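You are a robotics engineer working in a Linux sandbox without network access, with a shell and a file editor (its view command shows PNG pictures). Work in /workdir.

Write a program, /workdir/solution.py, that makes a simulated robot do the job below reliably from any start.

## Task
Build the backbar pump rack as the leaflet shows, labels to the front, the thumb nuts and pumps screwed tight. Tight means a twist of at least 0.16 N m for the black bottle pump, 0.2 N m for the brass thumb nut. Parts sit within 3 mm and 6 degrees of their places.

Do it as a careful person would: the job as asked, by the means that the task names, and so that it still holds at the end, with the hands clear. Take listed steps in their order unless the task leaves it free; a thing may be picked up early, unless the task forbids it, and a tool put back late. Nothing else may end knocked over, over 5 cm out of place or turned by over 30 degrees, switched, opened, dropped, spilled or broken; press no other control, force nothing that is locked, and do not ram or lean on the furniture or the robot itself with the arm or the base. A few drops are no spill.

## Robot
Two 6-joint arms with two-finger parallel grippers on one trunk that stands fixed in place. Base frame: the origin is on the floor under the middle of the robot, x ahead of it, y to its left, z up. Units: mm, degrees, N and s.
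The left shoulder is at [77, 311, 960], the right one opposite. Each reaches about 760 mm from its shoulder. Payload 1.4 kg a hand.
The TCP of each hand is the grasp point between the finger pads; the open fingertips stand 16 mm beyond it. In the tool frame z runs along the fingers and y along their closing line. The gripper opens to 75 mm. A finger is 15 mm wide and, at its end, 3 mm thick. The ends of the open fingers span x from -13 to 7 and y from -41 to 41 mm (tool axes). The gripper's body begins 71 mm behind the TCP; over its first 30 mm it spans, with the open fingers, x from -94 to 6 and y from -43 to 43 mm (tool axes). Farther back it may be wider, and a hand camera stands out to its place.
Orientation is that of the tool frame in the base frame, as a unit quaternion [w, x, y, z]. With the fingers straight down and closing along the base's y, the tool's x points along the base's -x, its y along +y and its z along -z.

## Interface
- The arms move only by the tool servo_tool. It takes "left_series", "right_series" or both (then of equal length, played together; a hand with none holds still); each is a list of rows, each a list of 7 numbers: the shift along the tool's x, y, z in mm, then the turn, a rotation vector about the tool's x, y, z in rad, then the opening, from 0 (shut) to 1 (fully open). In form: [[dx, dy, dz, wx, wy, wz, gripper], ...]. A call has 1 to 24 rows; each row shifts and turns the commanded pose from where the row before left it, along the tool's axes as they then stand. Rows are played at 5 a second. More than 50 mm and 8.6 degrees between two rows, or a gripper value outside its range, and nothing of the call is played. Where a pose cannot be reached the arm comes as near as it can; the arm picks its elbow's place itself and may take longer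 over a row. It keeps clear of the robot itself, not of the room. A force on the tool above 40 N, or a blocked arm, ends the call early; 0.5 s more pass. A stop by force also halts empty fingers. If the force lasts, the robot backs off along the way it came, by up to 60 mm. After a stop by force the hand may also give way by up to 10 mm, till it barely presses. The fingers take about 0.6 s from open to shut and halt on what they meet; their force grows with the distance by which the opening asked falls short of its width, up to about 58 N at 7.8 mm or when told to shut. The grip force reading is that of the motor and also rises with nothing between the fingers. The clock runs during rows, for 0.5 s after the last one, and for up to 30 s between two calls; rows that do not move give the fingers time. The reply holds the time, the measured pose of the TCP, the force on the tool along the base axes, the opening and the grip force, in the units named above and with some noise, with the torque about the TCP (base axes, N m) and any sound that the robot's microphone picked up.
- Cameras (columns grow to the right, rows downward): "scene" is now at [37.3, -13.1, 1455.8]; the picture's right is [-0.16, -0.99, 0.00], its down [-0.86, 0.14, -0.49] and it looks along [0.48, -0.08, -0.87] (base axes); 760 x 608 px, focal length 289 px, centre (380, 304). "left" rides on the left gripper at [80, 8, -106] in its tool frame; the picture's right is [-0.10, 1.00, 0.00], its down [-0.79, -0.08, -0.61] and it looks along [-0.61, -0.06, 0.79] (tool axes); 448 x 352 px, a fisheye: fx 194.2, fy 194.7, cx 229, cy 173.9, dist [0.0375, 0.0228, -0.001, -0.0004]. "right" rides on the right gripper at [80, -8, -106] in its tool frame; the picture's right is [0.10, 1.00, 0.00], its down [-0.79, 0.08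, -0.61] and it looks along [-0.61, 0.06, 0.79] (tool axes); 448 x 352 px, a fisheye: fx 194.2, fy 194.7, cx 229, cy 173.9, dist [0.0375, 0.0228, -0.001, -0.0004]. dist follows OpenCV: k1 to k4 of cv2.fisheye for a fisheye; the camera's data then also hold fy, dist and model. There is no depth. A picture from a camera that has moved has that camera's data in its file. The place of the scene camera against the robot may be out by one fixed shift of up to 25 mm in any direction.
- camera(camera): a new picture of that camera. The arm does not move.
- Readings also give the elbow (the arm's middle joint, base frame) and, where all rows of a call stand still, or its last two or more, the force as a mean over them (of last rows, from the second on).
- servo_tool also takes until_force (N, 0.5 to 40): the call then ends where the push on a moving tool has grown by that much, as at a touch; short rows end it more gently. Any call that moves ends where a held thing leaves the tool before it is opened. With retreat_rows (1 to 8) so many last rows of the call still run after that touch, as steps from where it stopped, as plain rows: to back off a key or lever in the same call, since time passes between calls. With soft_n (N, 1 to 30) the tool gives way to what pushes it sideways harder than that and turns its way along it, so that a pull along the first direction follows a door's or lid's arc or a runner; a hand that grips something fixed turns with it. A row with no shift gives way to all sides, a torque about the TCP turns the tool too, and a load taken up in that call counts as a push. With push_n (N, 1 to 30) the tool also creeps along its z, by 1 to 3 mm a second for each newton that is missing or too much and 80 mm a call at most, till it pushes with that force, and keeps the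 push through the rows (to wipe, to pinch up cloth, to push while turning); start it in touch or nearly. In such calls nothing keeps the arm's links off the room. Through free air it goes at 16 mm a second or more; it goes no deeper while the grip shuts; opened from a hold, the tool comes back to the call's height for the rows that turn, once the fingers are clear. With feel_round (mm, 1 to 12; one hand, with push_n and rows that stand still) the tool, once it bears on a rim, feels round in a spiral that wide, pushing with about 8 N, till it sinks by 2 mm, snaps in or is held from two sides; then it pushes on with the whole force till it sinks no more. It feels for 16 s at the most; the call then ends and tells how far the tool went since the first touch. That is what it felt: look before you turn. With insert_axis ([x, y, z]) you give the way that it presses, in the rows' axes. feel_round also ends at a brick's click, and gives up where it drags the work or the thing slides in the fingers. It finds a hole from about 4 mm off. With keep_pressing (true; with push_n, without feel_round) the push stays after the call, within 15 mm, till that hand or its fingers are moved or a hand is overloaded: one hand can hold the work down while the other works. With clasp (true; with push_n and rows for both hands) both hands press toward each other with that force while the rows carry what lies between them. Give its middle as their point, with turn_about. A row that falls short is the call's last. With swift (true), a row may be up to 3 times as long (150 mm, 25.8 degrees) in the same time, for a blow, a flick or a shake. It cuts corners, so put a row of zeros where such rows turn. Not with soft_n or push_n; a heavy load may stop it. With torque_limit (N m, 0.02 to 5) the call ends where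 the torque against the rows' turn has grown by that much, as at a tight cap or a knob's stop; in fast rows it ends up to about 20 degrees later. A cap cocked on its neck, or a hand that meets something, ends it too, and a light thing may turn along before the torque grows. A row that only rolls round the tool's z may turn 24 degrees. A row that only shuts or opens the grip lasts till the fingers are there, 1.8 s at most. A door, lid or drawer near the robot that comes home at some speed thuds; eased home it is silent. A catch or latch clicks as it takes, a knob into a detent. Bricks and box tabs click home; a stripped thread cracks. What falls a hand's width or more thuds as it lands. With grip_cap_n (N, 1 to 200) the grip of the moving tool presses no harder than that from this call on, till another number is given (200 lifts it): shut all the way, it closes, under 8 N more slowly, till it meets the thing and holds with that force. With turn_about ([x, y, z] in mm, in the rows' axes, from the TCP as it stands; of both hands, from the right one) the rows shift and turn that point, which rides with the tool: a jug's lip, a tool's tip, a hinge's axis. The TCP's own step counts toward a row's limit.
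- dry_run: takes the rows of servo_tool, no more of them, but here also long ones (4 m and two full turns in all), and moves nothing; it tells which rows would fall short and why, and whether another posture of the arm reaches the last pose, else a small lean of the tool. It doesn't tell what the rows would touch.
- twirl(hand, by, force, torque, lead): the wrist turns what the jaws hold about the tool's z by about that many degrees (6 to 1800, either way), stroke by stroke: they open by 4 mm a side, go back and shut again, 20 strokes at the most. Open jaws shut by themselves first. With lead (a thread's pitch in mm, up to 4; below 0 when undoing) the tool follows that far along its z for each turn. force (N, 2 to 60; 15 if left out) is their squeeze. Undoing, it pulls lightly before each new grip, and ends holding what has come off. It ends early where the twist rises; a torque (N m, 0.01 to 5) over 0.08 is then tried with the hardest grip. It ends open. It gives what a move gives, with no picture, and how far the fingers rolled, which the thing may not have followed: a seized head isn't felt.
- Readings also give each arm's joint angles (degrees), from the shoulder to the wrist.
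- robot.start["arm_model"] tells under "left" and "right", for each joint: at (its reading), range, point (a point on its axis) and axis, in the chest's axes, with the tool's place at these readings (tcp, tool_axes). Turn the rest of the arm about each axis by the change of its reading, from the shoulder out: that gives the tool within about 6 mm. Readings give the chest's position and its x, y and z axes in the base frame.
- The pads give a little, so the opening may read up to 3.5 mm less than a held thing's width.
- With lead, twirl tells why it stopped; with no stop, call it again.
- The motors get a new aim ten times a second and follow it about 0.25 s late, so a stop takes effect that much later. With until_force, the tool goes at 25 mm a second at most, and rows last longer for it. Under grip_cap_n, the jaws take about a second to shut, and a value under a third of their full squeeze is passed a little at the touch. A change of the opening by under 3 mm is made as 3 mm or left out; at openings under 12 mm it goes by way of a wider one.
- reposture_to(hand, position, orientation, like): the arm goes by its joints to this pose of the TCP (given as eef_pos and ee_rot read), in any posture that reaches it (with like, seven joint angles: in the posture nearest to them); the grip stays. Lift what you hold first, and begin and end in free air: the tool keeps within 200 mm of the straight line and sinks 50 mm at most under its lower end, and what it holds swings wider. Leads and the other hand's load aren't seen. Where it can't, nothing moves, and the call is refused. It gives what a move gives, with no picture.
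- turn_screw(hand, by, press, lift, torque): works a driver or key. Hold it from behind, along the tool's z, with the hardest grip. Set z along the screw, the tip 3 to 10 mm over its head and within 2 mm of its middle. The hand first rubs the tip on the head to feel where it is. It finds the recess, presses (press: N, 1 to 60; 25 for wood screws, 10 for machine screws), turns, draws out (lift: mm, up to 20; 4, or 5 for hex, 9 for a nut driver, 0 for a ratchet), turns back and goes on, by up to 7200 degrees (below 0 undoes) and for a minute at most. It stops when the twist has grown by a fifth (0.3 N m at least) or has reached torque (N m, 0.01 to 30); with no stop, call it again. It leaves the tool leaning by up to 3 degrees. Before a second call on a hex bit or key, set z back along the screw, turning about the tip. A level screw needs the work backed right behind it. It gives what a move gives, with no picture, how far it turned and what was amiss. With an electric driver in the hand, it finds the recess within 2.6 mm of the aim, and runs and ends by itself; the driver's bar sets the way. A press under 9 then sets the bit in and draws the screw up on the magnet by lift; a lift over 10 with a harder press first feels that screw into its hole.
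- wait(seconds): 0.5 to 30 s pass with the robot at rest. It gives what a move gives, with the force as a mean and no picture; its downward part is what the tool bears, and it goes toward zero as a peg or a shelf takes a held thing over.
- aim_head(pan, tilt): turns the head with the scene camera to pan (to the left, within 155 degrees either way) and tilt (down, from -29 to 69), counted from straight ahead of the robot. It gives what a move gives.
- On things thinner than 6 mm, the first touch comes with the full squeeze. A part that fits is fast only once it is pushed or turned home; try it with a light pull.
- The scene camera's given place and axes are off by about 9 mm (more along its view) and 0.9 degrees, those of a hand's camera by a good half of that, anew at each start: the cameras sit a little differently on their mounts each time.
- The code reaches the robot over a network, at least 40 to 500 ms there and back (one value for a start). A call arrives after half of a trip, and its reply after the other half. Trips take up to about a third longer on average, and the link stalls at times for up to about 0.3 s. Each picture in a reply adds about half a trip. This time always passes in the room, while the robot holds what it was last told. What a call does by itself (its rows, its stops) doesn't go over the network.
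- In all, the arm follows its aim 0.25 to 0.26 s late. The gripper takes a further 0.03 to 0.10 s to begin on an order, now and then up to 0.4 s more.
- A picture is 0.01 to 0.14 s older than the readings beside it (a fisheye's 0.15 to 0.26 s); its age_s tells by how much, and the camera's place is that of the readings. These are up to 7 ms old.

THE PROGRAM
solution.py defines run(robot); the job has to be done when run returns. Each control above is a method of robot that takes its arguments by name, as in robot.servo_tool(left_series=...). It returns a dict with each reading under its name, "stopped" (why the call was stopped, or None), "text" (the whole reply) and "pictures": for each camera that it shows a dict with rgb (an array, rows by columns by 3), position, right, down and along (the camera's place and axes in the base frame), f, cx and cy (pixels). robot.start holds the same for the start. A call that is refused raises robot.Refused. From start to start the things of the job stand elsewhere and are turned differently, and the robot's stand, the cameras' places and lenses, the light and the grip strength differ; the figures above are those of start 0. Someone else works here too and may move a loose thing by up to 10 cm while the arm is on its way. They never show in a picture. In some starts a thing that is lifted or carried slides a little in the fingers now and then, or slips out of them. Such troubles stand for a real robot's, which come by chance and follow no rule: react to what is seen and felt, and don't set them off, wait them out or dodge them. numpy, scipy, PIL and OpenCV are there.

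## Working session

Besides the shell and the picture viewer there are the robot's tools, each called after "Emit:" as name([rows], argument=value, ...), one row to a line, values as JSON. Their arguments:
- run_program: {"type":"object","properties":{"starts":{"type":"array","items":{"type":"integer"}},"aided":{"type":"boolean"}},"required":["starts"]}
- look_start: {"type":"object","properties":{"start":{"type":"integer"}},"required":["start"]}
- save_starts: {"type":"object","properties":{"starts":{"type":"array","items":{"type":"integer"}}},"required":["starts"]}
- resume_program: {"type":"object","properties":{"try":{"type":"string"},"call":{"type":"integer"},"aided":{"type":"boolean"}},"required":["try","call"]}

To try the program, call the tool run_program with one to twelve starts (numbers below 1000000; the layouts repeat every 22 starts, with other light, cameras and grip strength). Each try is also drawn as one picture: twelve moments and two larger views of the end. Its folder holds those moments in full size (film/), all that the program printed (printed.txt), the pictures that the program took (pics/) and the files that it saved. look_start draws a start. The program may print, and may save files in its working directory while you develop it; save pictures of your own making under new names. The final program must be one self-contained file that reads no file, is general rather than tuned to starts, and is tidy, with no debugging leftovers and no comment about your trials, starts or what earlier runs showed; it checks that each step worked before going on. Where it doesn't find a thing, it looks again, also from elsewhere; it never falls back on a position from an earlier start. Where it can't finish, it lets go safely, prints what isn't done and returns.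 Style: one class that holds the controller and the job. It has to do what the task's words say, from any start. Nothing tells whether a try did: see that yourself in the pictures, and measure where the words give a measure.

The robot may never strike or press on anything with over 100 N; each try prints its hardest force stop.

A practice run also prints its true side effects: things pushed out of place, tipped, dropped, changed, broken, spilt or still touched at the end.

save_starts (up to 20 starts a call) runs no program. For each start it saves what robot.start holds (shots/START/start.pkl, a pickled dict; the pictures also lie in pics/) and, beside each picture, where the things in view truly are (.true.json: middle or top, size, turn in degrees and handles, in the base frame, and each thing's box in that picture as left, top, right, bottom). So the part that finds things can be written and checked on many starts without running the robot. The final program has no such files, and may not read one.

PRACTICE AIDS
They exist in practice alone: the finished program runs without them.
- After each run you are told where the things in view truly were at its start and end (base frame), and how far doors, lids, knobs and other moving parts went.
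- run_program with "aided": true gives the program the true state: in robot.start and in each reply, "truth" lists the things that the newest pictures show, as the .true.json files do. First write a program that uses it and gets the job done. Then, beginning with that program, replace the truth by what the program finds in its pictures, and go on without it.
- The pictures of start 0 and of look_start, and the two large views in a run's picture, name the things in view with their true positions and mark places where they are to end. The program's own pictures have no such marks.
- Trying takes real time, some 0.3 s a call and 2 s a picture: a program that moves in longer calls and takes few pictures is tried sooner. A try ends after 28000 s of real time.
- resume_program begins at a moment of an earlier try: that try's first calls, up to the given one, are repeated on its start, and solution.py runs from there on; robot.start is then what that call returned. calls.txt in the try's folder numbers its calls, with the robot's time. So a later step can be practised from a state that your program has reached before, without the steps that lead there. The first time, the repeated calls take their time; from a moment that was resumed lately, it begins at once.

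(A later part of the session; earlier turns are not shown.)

```bash
cd /workdir; cat src/50_control.py
```

```text
# ------------------------------------------------------------------ the robot

TABLE_HEIGHT = 740.0
PARKED = np.array([-60.0, 0, 88, 80, 90, 0])
WRIST_TINT = np.array([1.035, 1, 0.937])
# Where each hand takes its first pictures: bearing from the rack's, distance, height, azimuth, tilt, roll.
TOUR = ((45, 250, 270, -15, 5, 0), (38, 370, 270, -50, 35, 20), (28, 460, 280, -50, 50, -15),
        (12, 445, 300, 10, 55, 25), (5, 340, 270, 35, 20, -20), (-14, 330, 260, 35, 10, 25),
        (-7, 490, 270, 55, 45, 0), (6, 510, 250, 0, 35, -25), (20, 330, 330, -20, 40, 0))
# By how much a hand may be lifted and drawn back on its way.
DETOURS = ((30, 0), (70, 0), (120, 0), (170, 0), (30, 50), (80, 60), (140, 60), (200, 70), (150, 140), (260, 150))


class Trouble(Exception):
    """A step that did not work; it may be tried again."""


class Stopped(Trouble):
    """A move that the robot has ended early."""


class Friction:
    """Learns by how much an arm's joints trail their commands, and which way each last moved."""

    def __init__(self):
        self.edges, self.heading = FRICTION.copy(), np.zeros(6)

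    def lead(self, side):
        """The command's lead for joints on the verge of going back (side -1) or forth (1), or in between."""
        return self.edges[0] + (side + 1) / 2 * (self.edges[1] - self.edges[0])

    def side(self, trailing):
        return np.clip(2 * (trailing - self.edges[0]) / np.maximum(self.edges[1] - self.edges[0], 0.2) - 1, -1, 1)

    def learn(self, trailing, moving):
        miss = np.clip(trailing - self.lead(self.heading), -0.6, 0.6) * moving
        self.edges = self.edges + miss * (0.2 + np.outer([-0.1, 0.1], self.heading))
        middle = (self.edges - FRICTION).mean(0)
        self.edges = FRICTION + middle.clip(-1.1, 1.1) + (self.edges - FRICTION - middle).clip(-0.35, 0.35)

    def centre(self):
        """Forgets most of what was learnt of an error in the command."""
        self.edges = self.edges - 0.7 * (self.edges - FRICTION).mean(0)


class RackBuilder:
    """Poses are in the rack's frame, with z = 0 on the table, once the survey has found the rack."""

    def __init__(self, robot):
        self.robot, self.reply = robot, robot.start
        self.aim = {hand: self.read_pose(hand) for hand in SIDE}
        self.opening = dict.fromkeys(SIDE, OPEN)
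        self.base = {hand: shift(z=-TABLE_HEIGHT) for hand in SIDE}
        self.zeros = {hand: np.zeros(6) for hand in SIDE}
        self.mount = {hand: inverse(self.aim[hand]) @ View(robot.start["pictures"][hand]).pose for hand in SIDE}
        self.friction, self.balance = {hand: Friction() for hand in SIDE}, dict.fromkeys(SIDE, 1.0)
        self.parts, self.held, self.built = {}, dict.fromkeys(SIDE), ["rack"]
        self.tried, self.lost, self.wanted, self.area = [], {}, None, None

    # -------------------------------------------------------------- where the hands are

    def read_pose(self, hand):
        pose = shift(*self.reply[f"{hand}_eef_pos"])
        pose[:3, :3] = Rotation.from_quat(self.reply[f"{hand}_ee_rot"], scalar_first=True).as_matrix()
        return pose

    def gap(self, hand):
        return self.reply[f"{hand}_opening"]

    def read_joints(self, hand):
        """The joint angles that agree best with the readings of both the joints and the pose."""
        joints, read = np.delete(self.reply[f"{hand}_joint angles"], 2), self.read_pose(hand)
        pose = forward(hand, joints)
        slope, miss = jacobian(hand, joints, pose[:3, 3]), np.r_[read[:3, 3] - pose[:3, 3], to_twist(read @ inverse(pose))[3:]]
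        return joints + np.linalg.solve(slope.T @ slope + np.eye(6), slope.T @ miss)

    def trailing(self, hand):
        return solve_arm(hand, self.aim[hand])[0] - self.read_joints(hand)

    def link_angles(self, hand):
        """Joint readings with bending and backlash added, but without the errors of the joints' zeros."""
        joints = self.read_joints(hand)
        return joints + sag(hand, joints) - BACKLASH * self.friction[hand].heading

    def joints(self, hand):
        return self.link_angles(hand) + self.zeros[hand]

    def tool(self, hand, joints=None):
        return self.base[hand] @ forward(hand, self.joints(hand) if joints is None else joints)

    def reach(self, hand, poses):
        """Joint angles for poses of the tool, and how much the arm has to spare there."""
        joints, spare = solve_arm(hand, inverse(self.base[hand]) @ poses)
        read = joints - self.zeros[hand]
        return joints, np.minimum(spare, 2 * np.minimum(read - JOINT_MIN, JOINT_MAX - read).min(-1))

    def look(self, hand):
        view = View(self.robot.camera(camera=hand)["pictures"][hand], hand)
        view.joints, view.opening, view.mount = self.link_angles(hand), self.gap(hand), self.mount[hand]
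        view.pose = self.tool(hand) @ view.mount
        view.tint(self.balance[hand])
        return view

    # -------------------------------------------------------------- moving

    def play(self, hand, aims, openings=None, **options):
        """Sends commanded poses, one a row, with the opening in mm for each; tells whether all were within reach."""
        openings = np.broadcast_to(self.opening[hand] if openings is None else openings, len(aims))
        rows, stretch, reached = [], 3 if options.get("swift") else 1, True
        for aim, opening in zip(aims, openings):
            for pose in between(self.aim[hand], aim, 48 * stretch, 8.3 * stretch):
                twist = to_twist(inverse(self.aim[hand]) @ pose)
                twist *= np.abs(twist * [1, 1, 1, 10, 10, 10]).max() > 0.08  # only a row of zeros waits for the fingers
                step, spin = twist[:3].round(1), np.radians(twist[3:]).round(4)  # as fine as the robot takes them
                rows.append([*step.tolist(), *spin.tolist(), float(np.clip(opening / OPEN, 0, 1))])
                self.aim[hand] = self.aim[hand] @ from_twist(np.r_[step, np.degrees(spin)])
        for i in range(0, len(rows), 24):
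            try:
                self.reply = self.robot.servo_tool(**{f"{hand}_series": rows[i:i + 24]}, **options)
            except self.robot.Refused as refusal:
                self.resync(hand)
                raise Trouble(f"a move of the {hand} arm was refused: {refusal}") from None
            self.opening[hand] = OPEN * rows[i:i + 24][-1][6]
            reached &= "out of reach" not in self.reply["text"]
            if self.reply["stopped"]:
                reason = self.reply["stopped"]
                self.resync(hand)
                raise Stopped(f"the {hand} arm {reason}")
        if not reached:
            self.resync(hand)
        return reached

    def drive(self, hand, path, free=True, **options):
        """Takes the joints along a path of true angles, each led by its friction; free says that nothing is touched.

        A joint that is to stand still gets a command in the middle of its friction, which holds it best.
        """
        friction, read = self.friction[hand], self.read_joints(hand)
        steps = np.diff(np.r_[[self.joints(hand)], path], axis=0)
        side = friction.side(self.trailing(hand)) * steps.any(0)
        heading, run, commands = friction.heading, np.zeros(6), []
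        for joints, step in zip(path, steps):
            side, heading = (np.clip(state + step / 0.12, -1, 1) for state in (side, heading))
            run = np.clip(run + step / 0.3, -1, 1)
            commands.append(joints - self.zeros[hand] - sag(hand, joints) + BACKLASH * heading + friction.lead(side))
        free &= self.play(hand, forward(hand, np.clip(commands, JOINT_MIN - 1, JOINT_MAX + 1)), **options)
        for _ in range(3):
            if free and np.abs(self.trailing(hand)).max() > 2:  # the arm may still be on its way
                self.play(hand, [self.aim[hand]] * 2)
        moving, moved = (np.abs(run) > 0.9) & (run * side > 0.8), self.read_joints(hand) - read
        friction.heading = np.where(moving, np.sign(run), np.clip(friction.heading + moved / BACKLASH, -1, 1))
        self.note_drive(hand, path, run, side, free)
        if free and np.abs(self.trailing(hand)).max() > 3.5:
            lag = to_twist(inverse(self.read_pose(hand)) @ self.aim[hand])
            self.resync(hand)
            if np.linalg.norm(lag[:3]) > 14 or np.linalg.norm(lag[3:]) > 3.5:
                raise Trouble(f"something holds the {hand} arm up")
        elif free and np.abs(self.trailing(hand)).max() < 2:
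            friction.learn(self.trailing(hand), moving | ~steps.any(0) & (np.abs(moved) > 0.3))

    def note_drive(self, *a):
        pass

    def follow(self, hand, poses, **options):
        joints, spare = self.reach(hand, np.asarray(poses))
        if spare.min() < -5:
            raise Trouble(f"the {hand} arm can't reach that far")
        self.drive(hand, joints, **options)

    def resync(self, hand):
        """Makes the commands known again; what ends one arm's move also sets the other's command to where it is."""
        for arm in sorted(SIDE, key=lambda arm: arm == hand):
            self.friction[arm].centre()
            for lead in (self.friction[arm].lead(0) * (arm == hand), 0):
                pose = self.aim[arm] = forward(arm, np.clip(self.read_joints(arm) + lead, JOINT_MIN, JOINT_MAX))
                quaternion = Rotation.from_matrix(pose[:3, :3]).as_quat(scalar_first=True)
                with contextlib.suppress(self.robot.Refused):
                    self.reply = self.robot.reposture_to(hand=arm, position=pose[:3, 3].tolist(), orientation=quaternion.tolist())
                    break

    def glide(self, hand, goal, step=12, **options):
        self.follow(hand, between(self.tool(hand), goal, step, 6), **options)

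    def swing(self, hand, joints):
        """Goes by the joints, through air that is known to be free."""
        start = self.joints(hand)
        count = int(np.abs(joints - start).max() / 4.5) + 2
        self.drive(hand, np.linspace(start, joints, count)[1:])

    def slopes(self, hand, spot):
        """The shift of a spot (tool frame) and the turn of the tool, per degree of each joint."""
        joints = self.joints(hand)
        return np.kron(np.eye(2), self.base[hand][:3, :3]) @ jacobian(hand, joints, apply(forward(hand, joints), spot))

    def nudge(self, hand, steps):
        """Moves single joints by small steps, each with a run-up from above or from the side that it last came from."""
        way = np.where([1, 0, 0, 0, 1, 1] * (self.friction[hand].heading < 0), -1, 1)
        start = way * np.minimum(way * steps - RUN_UP, 0) * (steps != 0)
        self.drive(hand, self.joints(hand) + start + np.outer([0, 0, 0.4, 0.7, 0.88, 1], steps - start))

    def settle(self, hand, goal, spot, enough, hover=0.0, length=0.0):
        """Trims joints till a spot (tool frame) is where the goal pose has it; gives the miss that is left.

        With hover the spot stays that high, at the place from which a dip takes it there.
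        length is that of a part whose ends have to be in place too.
        """
        usual = np.array([1, 1, 0.7, 0.12, 0.12, 0.08]) + np.radians(length) * np.array([0, 0, 0, 0.1, 0, 0.5])
        for trial in range(9):
            slope, tool = self.slopes(hand, spot), self.tool(hand)
            miss = np.r_[apply(goal, spot) - apply(tool, spot), to_twist(goal @ inverse(tool))[3:]]
            rise, height = slope[2], -miss[2]
            if hover:
                slope, miss = slope - np.outer(slope[:, 1], rise / rise[1]), miss + slope[:, 1] * height / rise[1]
            weights = np.maximum(usual, np.linalg.norm(miss[3:]) > 2.8)
            error = np.linalg.norm(weights * miss)
            steps = best_steps(weights[:, None] * slope, weights * miss) * (error > enough * (1 + trial / 8))
            if hover and not -5.5 < height + rise @ steps - hover < 7:
                steps[1] = (hover - height - rise @ steps) / rise[1]
            self.say("  settle", trial, height, miss, steps)
            if trial == 8 or not steps.any():
                return error
            self.nudge(hand, steps)

    def dip(self, hand, spot, depth):
        """Lowers a spot (tool frame) by the shoulder joint alone, or lifts it."""
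        shares = np.linspace(0, 1, int(max(depth / 2.5, -depth / 5)) + 2)[1:]
        step = np.eye(6)[1] * -depth / self.slopes(hand, spot)[2, 1]
        self.drive(hand, self.joints(hand) + np.outer(shares, step), free=depth < 0)

    def set_opening(self, hand, opening, **options):
        self.play(hand, [self.aim[hand]], opening, **options)

    # -------------------------------------------------------------- keeping clear

    def obstacles(self, hand, without=()):
        other = next(h for h in SIDE if h != hand)
        away = list(without) + [self.held[hand] and self.held[hand].name]
        return ([part for name, part in self.parts.items() if name not in away]
                + [Part("other hand", gripper_shape(round(self.gap(other)), 20), self.tool(other))])

    def riding(self, hand, opening=None):
        """The gripper and what it holds, in the tool's frame."""
        opening = max(self.gap(hand), self.opening[hand]) if opening is None else opening
        return [Part("gripper", gripper_shape(round(opening), 4), np.eye(4))] + [p for p in [self.held[hand]] if p]

    def arm_gap(self, hand, joints, obstacles):
        """The gap between the obstacles and the forearm with the link that follows it."""
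        elbow, knee, wrist = (apply(self.base[hand], frame[:3, 3]) for frame in links(hand, joints)[2:5])
        points = np.r_[np.linspace(elbow, knee, 6)[2:], np.linspace(knee, wrist, 3)[1:]]
        return depth_in(points, np.concatenate([p.planes() for p in obstacles])) - 42

    def detours(self, hand, pose, extra):
        """Joint angles for the pose, for poses above it, drawn back toward the shoulder, and for so many anywhere round it."""
        back = unit((apply(self.base[hand], shoulder(hand)) - pose[:3, 3]) * [1, 1, 0])
        found, random = [self.reach(hand, pose)[0]], np.random.default_rng(0)
        moves = [(lift * Z + pull * back, np.eye(4)) for lift, pull in DETOURS]
        moves += zip(random.uniform((-1, -1, 0), 1, (extra, 3)) * random.uniform(30, 160, (extra, 1)), random_turns(random, extra, 10))
        for offset, tip in moves:
            joints, spare = self.reach(hand, shift(*offset) @ pose @ tip @ turn(1, np.array([0, -8, -16])))
            found += list(joints[spare > 3][:1])
        return found

    def route(self, hand, goal, extra):
        """Rows of joint angles for the shortest way found to a pose that keeps clear of everything, or None."""
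        moving, obstacles, start = self.riding(hand), self.obstacles(hand), self.tool(hand)
        ends = np.array([start, goal])
        room = clearance(moving, ends, obstacles)
        stops = self.detours(hand, start, extra), self.detours(hand, goal, extra)

        def length(a, b):
            return np.abs(b - a) @ [9, 8, 7, 3.5, 3, 2] / 1.8

        @functools.cache
        def leg(a, b):
            a, b = stops[a[0]][a[1]], stops[b[0]][b[1]]
            path = np.linspace(a, b, int(length(a, b) / 9) + 2)[1:]
            poses = self.tool(hand, path)
            apart = np.linalg.norm(poses[:, None, :3, 3] - ends[:, :3, 3], axis=2)
            gaps = clearance(moving, poses, obstacles)
            return path, gaps, np.min(gaps - np.minimum(18, np.min(room - 1.5 + 0.25 * apart, 1)))

        routes = sorted(itertools.product(range(len(stops[0])), range(len(stops[1]))), key=lambda r: sum(
            map(length, (stops[0][0], stops[0][r[0]], stops[1][r[1]]), (stops[0][r[0]], stops[1][r[1]], stops[1][0]))))
        best, margin = None, -12
        for i, j in routes:
            legs = [((0, 0), (0, i)), ((1, j), (1, 0)), ((0, i), (1, j))]
            if all(leg(*pair)[2] > margin for pair in legs):
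                best, margin = [leg(*legs[k]) for k in (0, 2, 1)], min(leg(*pair)[2] for pair in legs)
                if margin >= 0:
                    break
        if best is None or min(b[1].min() for b in best) < min(1, room.min() - 2):
            return None
        path, gaps = (np.concatenate([b[k] for b in best]) for k in (0, 1))
        path, gaps = np.r_[[stops[0][0]], path], np.r_[room[0], gaps]
        strides = np.r_[0, np.maximum(length(path[:-1], path[1:]), 1e-3)]
        covered = np.cumsum(strides)
        speed = np.minimum(np.clip(1.6 * ndimage.minimum_filter1d(gaps, 3), 10, 40), 10 + np.minimum(covered, covered[-1] - covered))
        clock = np.cumsum(strides / speed)
        ticks = np.linspace(0, clock[-1], int(clock[-1]) + 2)[1:]
        return np.transpose([np.interp(ticks, clock, column) for column in path.T])

    def travel(self, hand, goal):
        for extra in (0, 70):
            path = self.route(hand, goal, extra)
            if path is not None:
                return self.drive(hand, path)
        raise Trouble(f"no free way for the {hand} hand")

    def park(self, hand):
        self.travel(hand, self.tool(hand, PARKED))

    # -------------------------------------------------------------- calibration

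    def camera_pose(self, hand, link_angles, errors):
        seat = shift(*shoulder(hand)) @ from_twist(errors[12:]) @ shift(*-shoulder(hand))
        return self.base[hand] @ seat @ forward(hand, link_angles + errors[:6]) @ self.mount[hand] @ from_twist(errors[6:12])

    def find_mount(self, hand, views):
        """Seats the camera on its gripper by the outline of the fingers, and balances its colours by the wrist."""
        steady = copy.copy(views[0])
        steady.rgb = np.percentile([view.rgb for view in views], 60, axis=0).astype(np.uint8)
        wrist = steady.rgb[-27:-7, 200:260].mean((0, 1)) + 6
        self.balance[hand] = np.clip(wrist[1] * WRIST_TINT / wrist, 0.85, 1.18)
        for view in views + [steady]:
            view.tint(self.balance[hand])
        steady.pose, steady.mount = self.mount[hand], None
        fingers = Part("fingers", finger_outline(), np.eye(4))
        share = fit([([steady], shift(*steady.pose[:3, 3]), [5, 4, 5, 0.4, 0.4, 0.4])], [fingers], [steady])[0]
        if share[0] < 0.35:
            raise Trouble(f"the {hand} camera doesn't see its fingers")
        self.mount[hand] = steady.pose
        for view in views:
            view.pose, view.mount = self.tool(hand, view.joints) @ steady.pose, steady.pose

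    def calibrate(self, views):
        """Finds the errors of the joints' zeros and of the seats from features that the pictures share."""
        features = [find_features(view, ndimage.binary_erosion(view.open_sight(), iterations=3)) for view in views]
        matches = {(i, j): match_features(features[i][1], features[j][1])
                   for i, j in itertools.combinations(range(len(views)), 2)
                   if views[i].pose[:3, 2] @ views[j].pose[:3, 2] > 0.5}
        count, own = len(views), {"left": slice(0, 18), "right": slice(18, 36)}
        spread = np.r_[ERROR_SPREAD, ERROR_SPREAD, np.tile([0.3, 0.3, 0.3, 0.06, 0.06, 0.06], count)]
        state = np.zeros(len(spread))
        for tolerance in (0.12, 0.05, 0.015, 0.006):
            points, *sightings = landmarks(views, [f[0] for f in features], matches, tolerance)
            if len(points) < 100:
                raise Trouble("the hand cameras see too little to calibrate the arms")
            for _ in range(6):
                slope = np.c_[np.zeros((6 * count, 36)), np.eye(6 * count)]
                for i, view in enumerate(views):
                    first, *nudged = (self.camera_pose(view.hand, view.joints, state[own[view.hand]] + nudge)
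                                      for nudge in np.r_[np.zeros((1, 18)), 0.01 * np.eye(18)])
                    slope[6 * i:6 * i + 6, own[view.hand]] = np.transpose([to_twist(inverse(first) @ p) for p in nudged]) / 0.01
                normal, pull, follow = reduce_bundle(views, points, *sightings)
                step = np.linalg.solve(slope.T @ normal @ slope + np.diag(spread ** -2), slope.T @ pull - state / spread ** 2)
                state, points = state + step, follow(slope @ step)
                for view, twist in zip(views, state[36:].reshape(-1, 6)):
                    view.pose = self.camera_pose(view.hand, view.joints, state[own[view.hand]]) @ from_twist(twist)
        for hand in SIDE:
            errors = state[own[hand]]
            self.base[hand] = self.base[hand] @ shift(*shoulder(hand)) @ from_twist(errors[12:]) @ shift(*-shoulder(hand))
            self.zeros[hand], self.mount[hand] = errors[:6], self.mount[hand] @ from_twist(errors[6:12])

    def take_tour(self, hand, aside=0.0):
        """Pictures of the table from high above it, in many postures; aside turns the whole tour inward."""
        middle = apply(self.base[hand], shoulder(hand)) * [1, 1, 0]
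        toward, side, views = np.degrees(np.arctan2(-middle[1], -middle[0])), SIDE[hand], []
        for bearing, distance, height, azimuth, tilt, roll in TOUR:
            pose = shift(*middle) @ turn(2, toward + side * (bearing - aside)) @ shift(distance, 0, height)
            self.swing(hand, self.reach(hand, pose @ pointing(side * azimuth, tilt) @ turn(2, roll))[0])
            views.append(self.look(hand))
        self.swing(hand, PARKED)
        return views
```

```bash
cd /workdir; cat src/72_relays.py src/75_recovery.py src/80_job.py
```

```text
    # -------------------------------------------------------------- leaving a part for a new grip

    def room_round(self, name):
        return room_field(self.others(name), (*self.area[0] - 100, 0), (*self.area[1] + 100, 200), 12)

    def free_spots(self, name):
        """Some spots on the table, well apart, with much room round them and near a shoulder."""
        low, high = self.area + [[20], [-20]]
        spots = grid(np.arange(low[0], high[0], 15), np.arange(low[1], high[1], 15), 0)
        planes = np.concatenate([part.planes() for part in self.others(name)])
        room = np.min([((spots + z * Z) @ planes[..., :3].transpose(0, 2, 1) - planes[:, None, :, 3]).max(2).min(0) for z in (4, 16, 100)], 0)
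        away = np.min([np.linalg.norm(spots - apply(self.base[hand], shoulder(hand)) * [1, 1, 0], axis=1) for hand in SIDE], 0)
        worth, chosen = np.where(room > 24, np.minimum(room, 90) - np.abs(away - 400) / 5, -np.inf), []
        while len(chosen) < 12 and np.isfinite(worth.max()):
            chosen.append(spots[worth.argmax()])
            worth[np.linalg.norm(spots - chosen[-1], axis=1) < 65] = -np.inf
        return [shift(*spot) for spot in chosen]

    def rest_poses(self, name, rests, room):
        """Poses in which a part could be left with room round it; a pump stands only in a hole of the stand."""
        how, poses = HANDLING[kind_of(name)], []
        spots = self.free_spots(name) + [self.parts["rack"].pose @ shift(PAN_X, y, BASE_TOP) for y in (-45, 0, 45)]
        holes = [self.parts["stand"].pose @ shift(x * STAND_PITCH, 0, STAND_TOP) for x in (-1, 0, 1)]
        for rest in rests:
            body = how.shape.skin[apply(rest, how.shape.skin)[:, 2] > -1]
            for spot in holes if how.tail and upright(rest) else spots:
                turned = spot @ turn(2, ROUND[::4]) @ rest
                points = apply(shift(z=12) @ turned, body)
                on_table = np.all((points[..., :2] > self.area[0] - 20) & (points[..., :2] < self.area[1] + 20), (1, 2))
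                poses += list(turned[on_table & (np.minimum(room.at(points), room.at(points - 8 * Z) + 7).min(1) > 7.5)])
        return np.reshape(poses, (-1, 4, 4))

    def rough_ease(self, poses, how, room):
        """For each pose of a part, each hand and each grip, about how well the hand gets there; -inf where it doesn't."""
        ease = np.full((len(poses), len(SIDE), len(how.grips)), -np.inf, np.float32)
        skins = apply(how.grips, np.array([gripper_shape(round(opening), 2).skin for opening in how.openings])).astype(np.float32)
        above_table = {}
        for (i, pose), (j, hand) in itertools.product(enumerate(poses), enumerate(SIDE)):
            rest = pose[2].round(3).tobytes()
            if rest not in above_table:
                above_table[rest] = np.flatnonzero(how.from_above(pose) & (skins @ pose[2, :3] + pose[2, 3] > -1.5).all(1))
            rows = above_table[rest]
            tools = pose @ how.grips[rows]
            worth = self.ease(hand, np.stack([tools, shift(z=15) @ tools @ shift(z=-25), shift(z=how.rise(pose)) @ tools], 1), [0])[0]
            rows, worth = rows[np.isfinite(worth)], worth[np.isfinite(worth)]
            points = apply(pose, skins[rows])
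            gap = np.minimum(room.at(points), points[..., 2] - 2).min(1)
            worth += room.at(points + 7 * Z).min(1).clip(None, 8) / 2 - 4 - GRAZING_COST * (gap < -1.5)
            ease[i, j, rows[gap > -4.5]] = worth[gap > -4.5]
        return ease

    def plan_relay(self, parts, goals, how, direct):
        """A plan that leaves one of some like parts where it is easiest to get on to a goal, and that pose.

        What each pose is worth is reckoned roughly, from the goals backward over up to three more relays.
        """
        relay, best, top = how.relay, None, direct.worth + 6 if direct else -np.inf
        for part in parts:
            room = self.room_round(part.name)
            stops = self.rest_poses(part.name, how.rests[:1] if upright(part.pose) else how.rests[how.topples:], room)
            ready = upright(stops) | (not how.stands)
            worth, there = np.full(len(stops), -np.inf), self.rough_ease(stops, relay, room)
            last = self.rough_ease(shift(z=how.depth) @ goals, how, room).max(0) - how.penalties + 10
            worth[ready] = (self.rough_ease(stops[ready], how, room) + last).max((1, 2))
            for _ in range(3 * bool(len(stops))):
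                onward = (there + worth[:, None, None]).max(0) - relay.penalties - RELAY_COST
                worth = np.maximum(worth, (there + onward).max((1, 2)))
            here = self.rough_ease([part.pose], relay, room) - relay.penalties - [self.staleness(part.name, hand, relay.grips) for hand in SIDE]
            total, found = worth + (there + here).max((1, 2)) / 2, 0
            for k in [k for k in np.argsort(-total)[:40] if np.isfinite(total[k])]:
                first = found < 6 and self.plan([part], stops[[k]], relay)
                if first:
                    second = ready[k] and self.plan([Part(part.name, part.shape, stops[k])], goals, how)
                    value = max(second.worth if second else -np.inf, worth[k] - RELAY_COST) + min(first.worth, 4) / 2 - 2
                    found += 1
                    if value > top:
                        best, top = (first, stops[k]), value
        self.say("relay", top, best and to_twist(best[1]))
        return best

    def plan_rescue(self, part):
        """A plan that takes a part out of a tight spot and lets go of it, turned as it is, where there is room; and that pose."""
        relay, room, points = HANDLING[kind_of(part.name)].relay, self.room_round(part.name), apply(part.pose, part.shape.skin)
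        stops = self.rest_poses(part.name, [shift(*-points.mean(0)[:2], 6 - points[:, 2].min()) @ part.pose], room)
        ease = (self.rough_ease(stops, relay, room) + self.rough_ease([part.pose], relay, room)).max((1, 2))
        ease += np.minimum(np.linalg.norm(apply(stops, part.shape.skin).mean(1) - points.mean(0), axis=1), 80) / 4
        plans = ((self.plan([part], stops[[k]], relay), stops[k]) for k in np.argsort(-ease)[:12] if np.isfinite(ease[k]))
        return next((pair for pair in plans if pair[0]), None)

    def put_away(self, hand):
        """Puts what the hand holds back where it stood, or else leaves it wherever that is easiest."""
        held, room = self.held[hand], self.room_round(None)
        how = copy.copy(HANDLING[kind_of(held.name)].relay)
        how.grips, how.openings, how.closing = inverse(held.pose)[None], [held.opening], np.ones(1, bool)
        poses = np.r_[[held.source], self.rest_poses(held.name, how.rests, room)]
        worth = self.rough_ease(poses, how, room)[:, list(SIDE).index(hand), 0] + 8 * upright(poses)
        worth[0] += 6 if lean_of(held.source) < 3 else -10
        self.set_down(hand, poses[worth.argmax()])

    # -------------------------------------------------------------- finding a part again

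    def search_box(self, name, views, low, high, cell):
        """Fields over a box that tell where a part's colours show and where there is room for it."""
        shape, known = SHAPES[name.rstrip(" 123")], [part for part in self.others(name) if part.shape.colour]
        fields = {s.colour: colour_field(views, s.colour, known, low, high, cell) for s in (shape, shape.trim) if s}
        room = fields["room"] = room_field(known, np.subtract(low, 12), high, 30)
        room.values = np.minimum(room.values, room.points[..., 2])
        return shape, fields

    def trace(self, name, views, last):
        """The pose round a last one at which a long, flat part has most of its edges in the views, and what share."""
        shape, blockers, spot, trials = SHAPES[name], self.blockers(name), last[:3, 3] * [1, 1, 0], []
        views = sorted((v for v in views if v.inside(v.project(spot), 30) and not hidden(spot[None], v.pose[:3, 3], v.blind)[0]),
                       key=lambda view: np.linalg.norm(view.pose[:3, 3] - spot))[:4]
        for x, y, yaw in np.random.default_rng(0).normal(size=(200, 3)) * [45, 45, 20]:
            part = Part(name, shape, shift(x, y) @ flat_pose(*spot[:2], 12, yaw_of(last) + yaw))
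            for spread, rounds in (((14, 20, 7, 4, 5, 5), 2), ((3, 4, 2, 1, 1, 1), 1)):
                (share,), (count,) = fit([([part], part.pose, spread)], [part], views, blockers, rounds)
            trials.append((share * np.sqrt(count), part.pose, share))
        return max(trials, key=lambda trial: trial[0])[1:]

    def sightings(self, name, views, last):
        """A few poses, far apart, at which the views suggest a part; first those round its last pose."""
        (low, high), near = self.area + [[-50, -200], [100, 200]], last[:2, 3]
        if name in ("keeper", "pan", "grate"):
            pose, share = self.trace(name, views, last)
            if share > 0.55:
                yield pose
        for reach in (190, 1000):
            shape, fields = self.search_box(name, views, (*np.maximum(low, near - reach), -4), (*np.minimum(high, near + reach), 165), 4)
            field = fields[shape.colour]
            for _ in range(2):
                score, pose = likely_poses(shape, fields, SIX_WAYS, 2)[0]
                self.say("sighting", name, score, to_twist(pose))
                if score > 0.08:
                    yield pose
                field.values[room_field([Part(name, shape, pose)], field.low, field.points[-1, -1, -1] + 1, 20).values < 20] = 0.1

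    def identify(self, name, views):
        """Finds how a part lies near where it is thought to be; tells whether the views bear that out."""
        part, blockers = self.parts[name], self.blockers(name)
        inner, planes = shell(part.shape)[0], np.concatenate([p.planes() for p in blockers])
        spot, size = apply(part.pose, inner.mean(0)), np.linalg.norm(part.shape.skin - inner.mean(0), axis=1).max()

        def flaws(view):
            covered = hidden(apply(part.pose, inner), view.pose[:3, 3], np.r_[planes, view.blind], own=True).mean()
            return abs(np.log(np.linalg.norm(view.pose[:3, 3] - spot) / (1.5 * size + 70))) + 2 * covered

        views = sorted((view for view in views if view.inside(view.project(spot))), key=flaws)[:9]
        shape, fields = self.search_box(name, views, np.maximum(spot - size - 20, (-1e3, -1e3, -2)), spot + size + 20, 2 + (size > 60))
        swing, pivot = 140 / np.hypot(*np.ptp(shape.skin, axis=0)[[[1, 0, 0], [2, 2, 1]]]), shift(*shape.bounds[0].mean(0))

        def trial(pose):
            pieces = [Part(name, s, pose) for s in (shape, shape.trim) if s]
            for spread in (2.5, 1):
                loose = (pieces, pieces[0].pose @ shift(*inner.mean(0)), spread * np.r_[1, 1, 1, swing])
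                share, count = fit([loose], pieces, views[:5], blockers, 2)
            share, score = share @ count / max(count.sum(), 10), contrast(shape, fields, pieces[0].pose[None])[0]
            skin = apply(pieces[0].pose, shape.skin)
            resting = ramp(skin[:, 2].min(), -12, -4) * (1 - 0.3 * ramp(abs(min(skin[:, 2].min(), depth_in(skin, planes[:-1]))), 1.5, 4))
            return resting * share * np.sqrt(count.sum() * (max(score, 0) + 0.1)), share, score, pieces[0].pose

        def ranked(poses):
            return sorted(map(trial, poses), key=lambda found: -found[0])

        self.first = trials = ranked([part.pose] + [pose for _, pose in likely_poses(shape, fields, SIX_WAYS, 3)[:12]])
        alike = pivot @ turn(0, np.array([0, 180]))[:, None] @ turn(2, np.array([0, 90])) @ inverse(pivot)
        self.trials = trials = ranked(pose for found in trials[:3] for pose in found[3] @ alike.reshape(-1, 4, 4))
        _, share, score, pose = trials[0]
        self.say("identified", name, share, score, to_twist(pose))
        if share > 0.6 or share > 0.33 + size / 1500 and score > VIVID[kind_of(name)]:
            part.pose = pose
            self.orient(part, views)
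            return True
        return False

    def orient(self, part, views):
        """Settles what an outline leaves open: which way a nozzle or a print faces, and whether the part lies flat."""
        how = HANDLING[kind_of(part.name)]
        if how.tail:
            self.find_turn(part, views[:5], np.arange(0, 360, 22.5))
        self.find_print(part, views)
        rest = max(np.r_[how.rests, SIX_WAYS], key=lambda rest: rest[2, :3] @ part.pose[2, :3])
        middle, tip = shift(*apply(part.pose, shell(part.shape)[0].mean(0))), np.cross(part.pose[:3, :3] @ rest[2, :3], Z)
        if np.linalg.norm(tip) * np.ptp(part.shape.skin, axis=0).max() < 2.5:
            part.pose = middle @ from_twist(np.r_[0, 0, 0, np.degrees(tip)]) @ inverse(middle) @ part.pose
        part.pose = shift(z=-min(apply(part.pose, part.shape.skin)[:, 2].min(), 0)) @ part.pose

    def inspect(self, name, views):
        """Takes close views of where a part is thought to be, and identifies it in these and some others."""
        part, close = self.parts[name], []
        spot = apply(part.pose, shell(part.shape)[0].mean(0))
        for hand in sorted(SIDE, key=lambda hand: np.linalg.norm(apply(self.base[hand], shoulder(hand)) - spot)):
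            toward = spot - apply(self.base[hand], shoulder(hand))
            pose = shift(*spot[:2], max(spot[2], 25) + 15) @ pointing(np.degrees(np.arctan2(toward[1], toward[0])), 35)
            self.use(hand)
            self.opening[hand] = OPEN
            for station in self.viewpoints(hand, name, pose):
                with contextlib.suppress(Trouble):
                    close.append(self.look_from(hand, station))
            if len(close) > 2:
                break
        views += close
        return self.identify(name, views)

    def search(self, name, views):
        """Looks for a lost part, however it may lie, where it was last known and wherever its colours show."""
        shape, last = SHAPES[name.rstrip(" 123")], self.lost[name]
        stood = [part.pose for part in [self.parts.pop(name, None)] if part]
        for pose in itertools.chain(stood, self.sightings(name, views, last)):
            self.parts[name] = Part(name, shape, pose)
            if self.inspect(name, views):
                del self.lost[name]
                self.wanted = None if self.wanted == name else self.wanted
                return
            del self.parts[name]

    # -------------------------------------------------------------- the job

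    def fetch(self, names, host, seats):
        """Picks one of some like parts up by a grip that suits a seat, if need be after leaving it elsewhere for a new grip."""
        how, goals = HANDLING[kind_of(names[0])], self.parts[host].pose @ seats
        for relays in range(6):
            parts = [self.parts[name] for name in names if name in self.parts]
            if not parts:
                raise Trouble(f"the {names[0]} is not in sight")
            parts = [part for part in parts if lean_of(part.pose) > 8] or parts
            plan = self.plan([part for part in parts if upright(part.pose) or not how.stands], goals, how)
            poor = plan is None or plan.worth < (-3 if how.stands else -12) - 3 * relays
            relay = poor and self.plan_relay(parts, goals, how, plan)
            relay = relay or not plan and self.plan_rescue(parts[0])
            if not relay:
                break
            first, spot = relay
            names, fallen = [first.name], not upright(self.parts[first.name].pose)
            self.take(first)
            self.set_down(first.hand, spot)
            if fallen and not self.inspect(first.name, []):
                raise Trouble(f"the {first.name} is not where it was left")
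        if relay or plan is None:
            raise Trouble(f"no grip takes the {names[0]} to its place")
        self.take(plan)
        self.held[plan.hand].host, self.held[plan.hand].seat = host, seats[plan.goal]
        return plan.hand

    def place(self, hand, seat):
        """Sets the held part in its place and lets go of it."""
        part = self.held[hand]
        self.put(hand)
        self.release(hand)
        part.seat, part.to_go = seat, max(360 * part.how.turns - FIRST_TWIST, 0)
        self.built.append(part.name)
        self.withdraw(hand)
        if not part.how.torque:
            part.pose = self.place_of(part)
            if not self.seated(part.name, [self.sight(hand, part.host)]):
                raise Trouble(f"the {part.name} doesn't sit in its place")

    def build(self, names, host, seats):
        """One step of the leaflet. After a trouble it goes on with a part that is still held well, or else looks the table over."""
        names, how = [name for name in names if name not in self.built], HANDLING[kind_of(names[0])]
        for attempt in range(10):
            try:
                hand = next((h for h in SIDE if attempt % 2 and self.holds(h) and self.held[h].seat is not None and not self.has_slid(h)), None)
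                if hand:
                    self.lift_clear(hand)
                elif attempt:
                    self.recover(names, attempt)
                if not any(name in self.built for name in names):
                    self.place(hand or self.fetch(names, host, seats), seats[0])
                if how.torque:
                    self.screw(self.built[-1])
                return
            except Trouble as trouble:
                self.say("TROUBLE", trouble)
                self.mark(f"trouble {len(self.built)} {attempt}")
                last = trouble
        raise last

    def free_hand(self, hand):
        """Puts away what the hand still holds, and parks it."""
        held = self.held[hand]
        if self.holds(hand):
            self.lift_clear(hand)
            self.put_away(hand)
        elif np.abs(self.joints(hand) - PARKED).max() > 6:
            if held:
                self.lost[held.name], self.held[hand] = self.carried(hand), None
            if self.opening[hand] == 0:
                self.drive(hand, [self.joints(hand)] * 2, False, openings=[0, min(self.gap(hand) + 14, OPEN)])
            here, behind = clearance(self.riding(hand), self.tool(hand) @ shift(z=np.array([0, -30])), self.obstacles(hand))
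            if here < 12 and behind > min(here, 5) - 2:
                with contextlib.suppress(Trouble):
                    self.withdraw(hand)
        self.opening[hand] = self.gap(hand)
        self.park(hand)

    def find_again(self, names, views):
        """Looks for a part that has been moved but still stands; the other parts named have gone with it."""
        part, riders = self.parts[names[0]], [self.parts.pop(name) for name in names[1:]]
        for height, reach in itertools.product((part.pose[2, 3], 0), (140, 260)):
            with contextlib.suppress(Trouble):
                self.find(part.name, views, height, part.pose[:2, 3], (reach, reach), least=0.06)
                break
        for rider in riders:
            rider.pose, self.parts[rider.name] = self.parts[part.name].pose @ inverse(part.pose) @ rider.pose, rider
        return self.parts[part.name] is not part

    def recover(self, names, attempt):
        """Frees the hands and finds everything anew; the named parts are those of the step that is under way."""
        for hand in SIDE:
            self.free_hand(hand)
        views = [view for hand in SIDE for view in self.take_tour(hand, 8 * (attempt % 3 - 1))]
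        if not self.match(self.built, views, (3, 3, 1, 0.1, 0.1, 1), (12, 12, 1, 0.1, 0.1, 5), least=0.45):
            self.find_again(self.built, views)
        self.match(["holder"], views, (2, 2, 0.5, 0, 0, 1.5), (15, 15, 0.5, 0, 0, 8))
        for name in names:
            if name in self.built and not self.parts[name].how.torque and not self.seated(name, views):
                self.built.remove(name)
        for name in [n for n in self.parts if n not in self.built and any(kind in n for kind in HANDLING)]:
            if not (self.match([name], views, (2, 2, 1, 0.2, 0.2, 2)) or not self.lost and self.find_again([name], views)):
                self.lost[name] = self.parts[name].pose
        if self.wanted in self.parts and self.wanted not in self.built:
            self.lost[self.wanted] = self.parts[self.wanted].pose
        for name in sorted(self.lost, key=lambda name: list(HANDLING).index(kind_of(name))):
            self.search(name, views)

    def run(self):
        steps, trouble = assembly_steps(), None
        try:
            self.survey()
            while steps:
                self.build(*steps[0])
                del steps[0]
        except Trouble as error:
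            trouble = error
        for hand, _ in itertools.product(SIDE if self.parts else (), range(2)):
            with contextlib.suppress(Trouble):
                self.free_hand(hand)
        if trouble:
            print(f"Stopped: {trouble}. Not done: {', '.join(names[0].rstrip(' 1') for names, _, _ in steps)}.")
        else:
            print("The rack is built.")


def run(robot):
    RackBuilder(robot).run()
```

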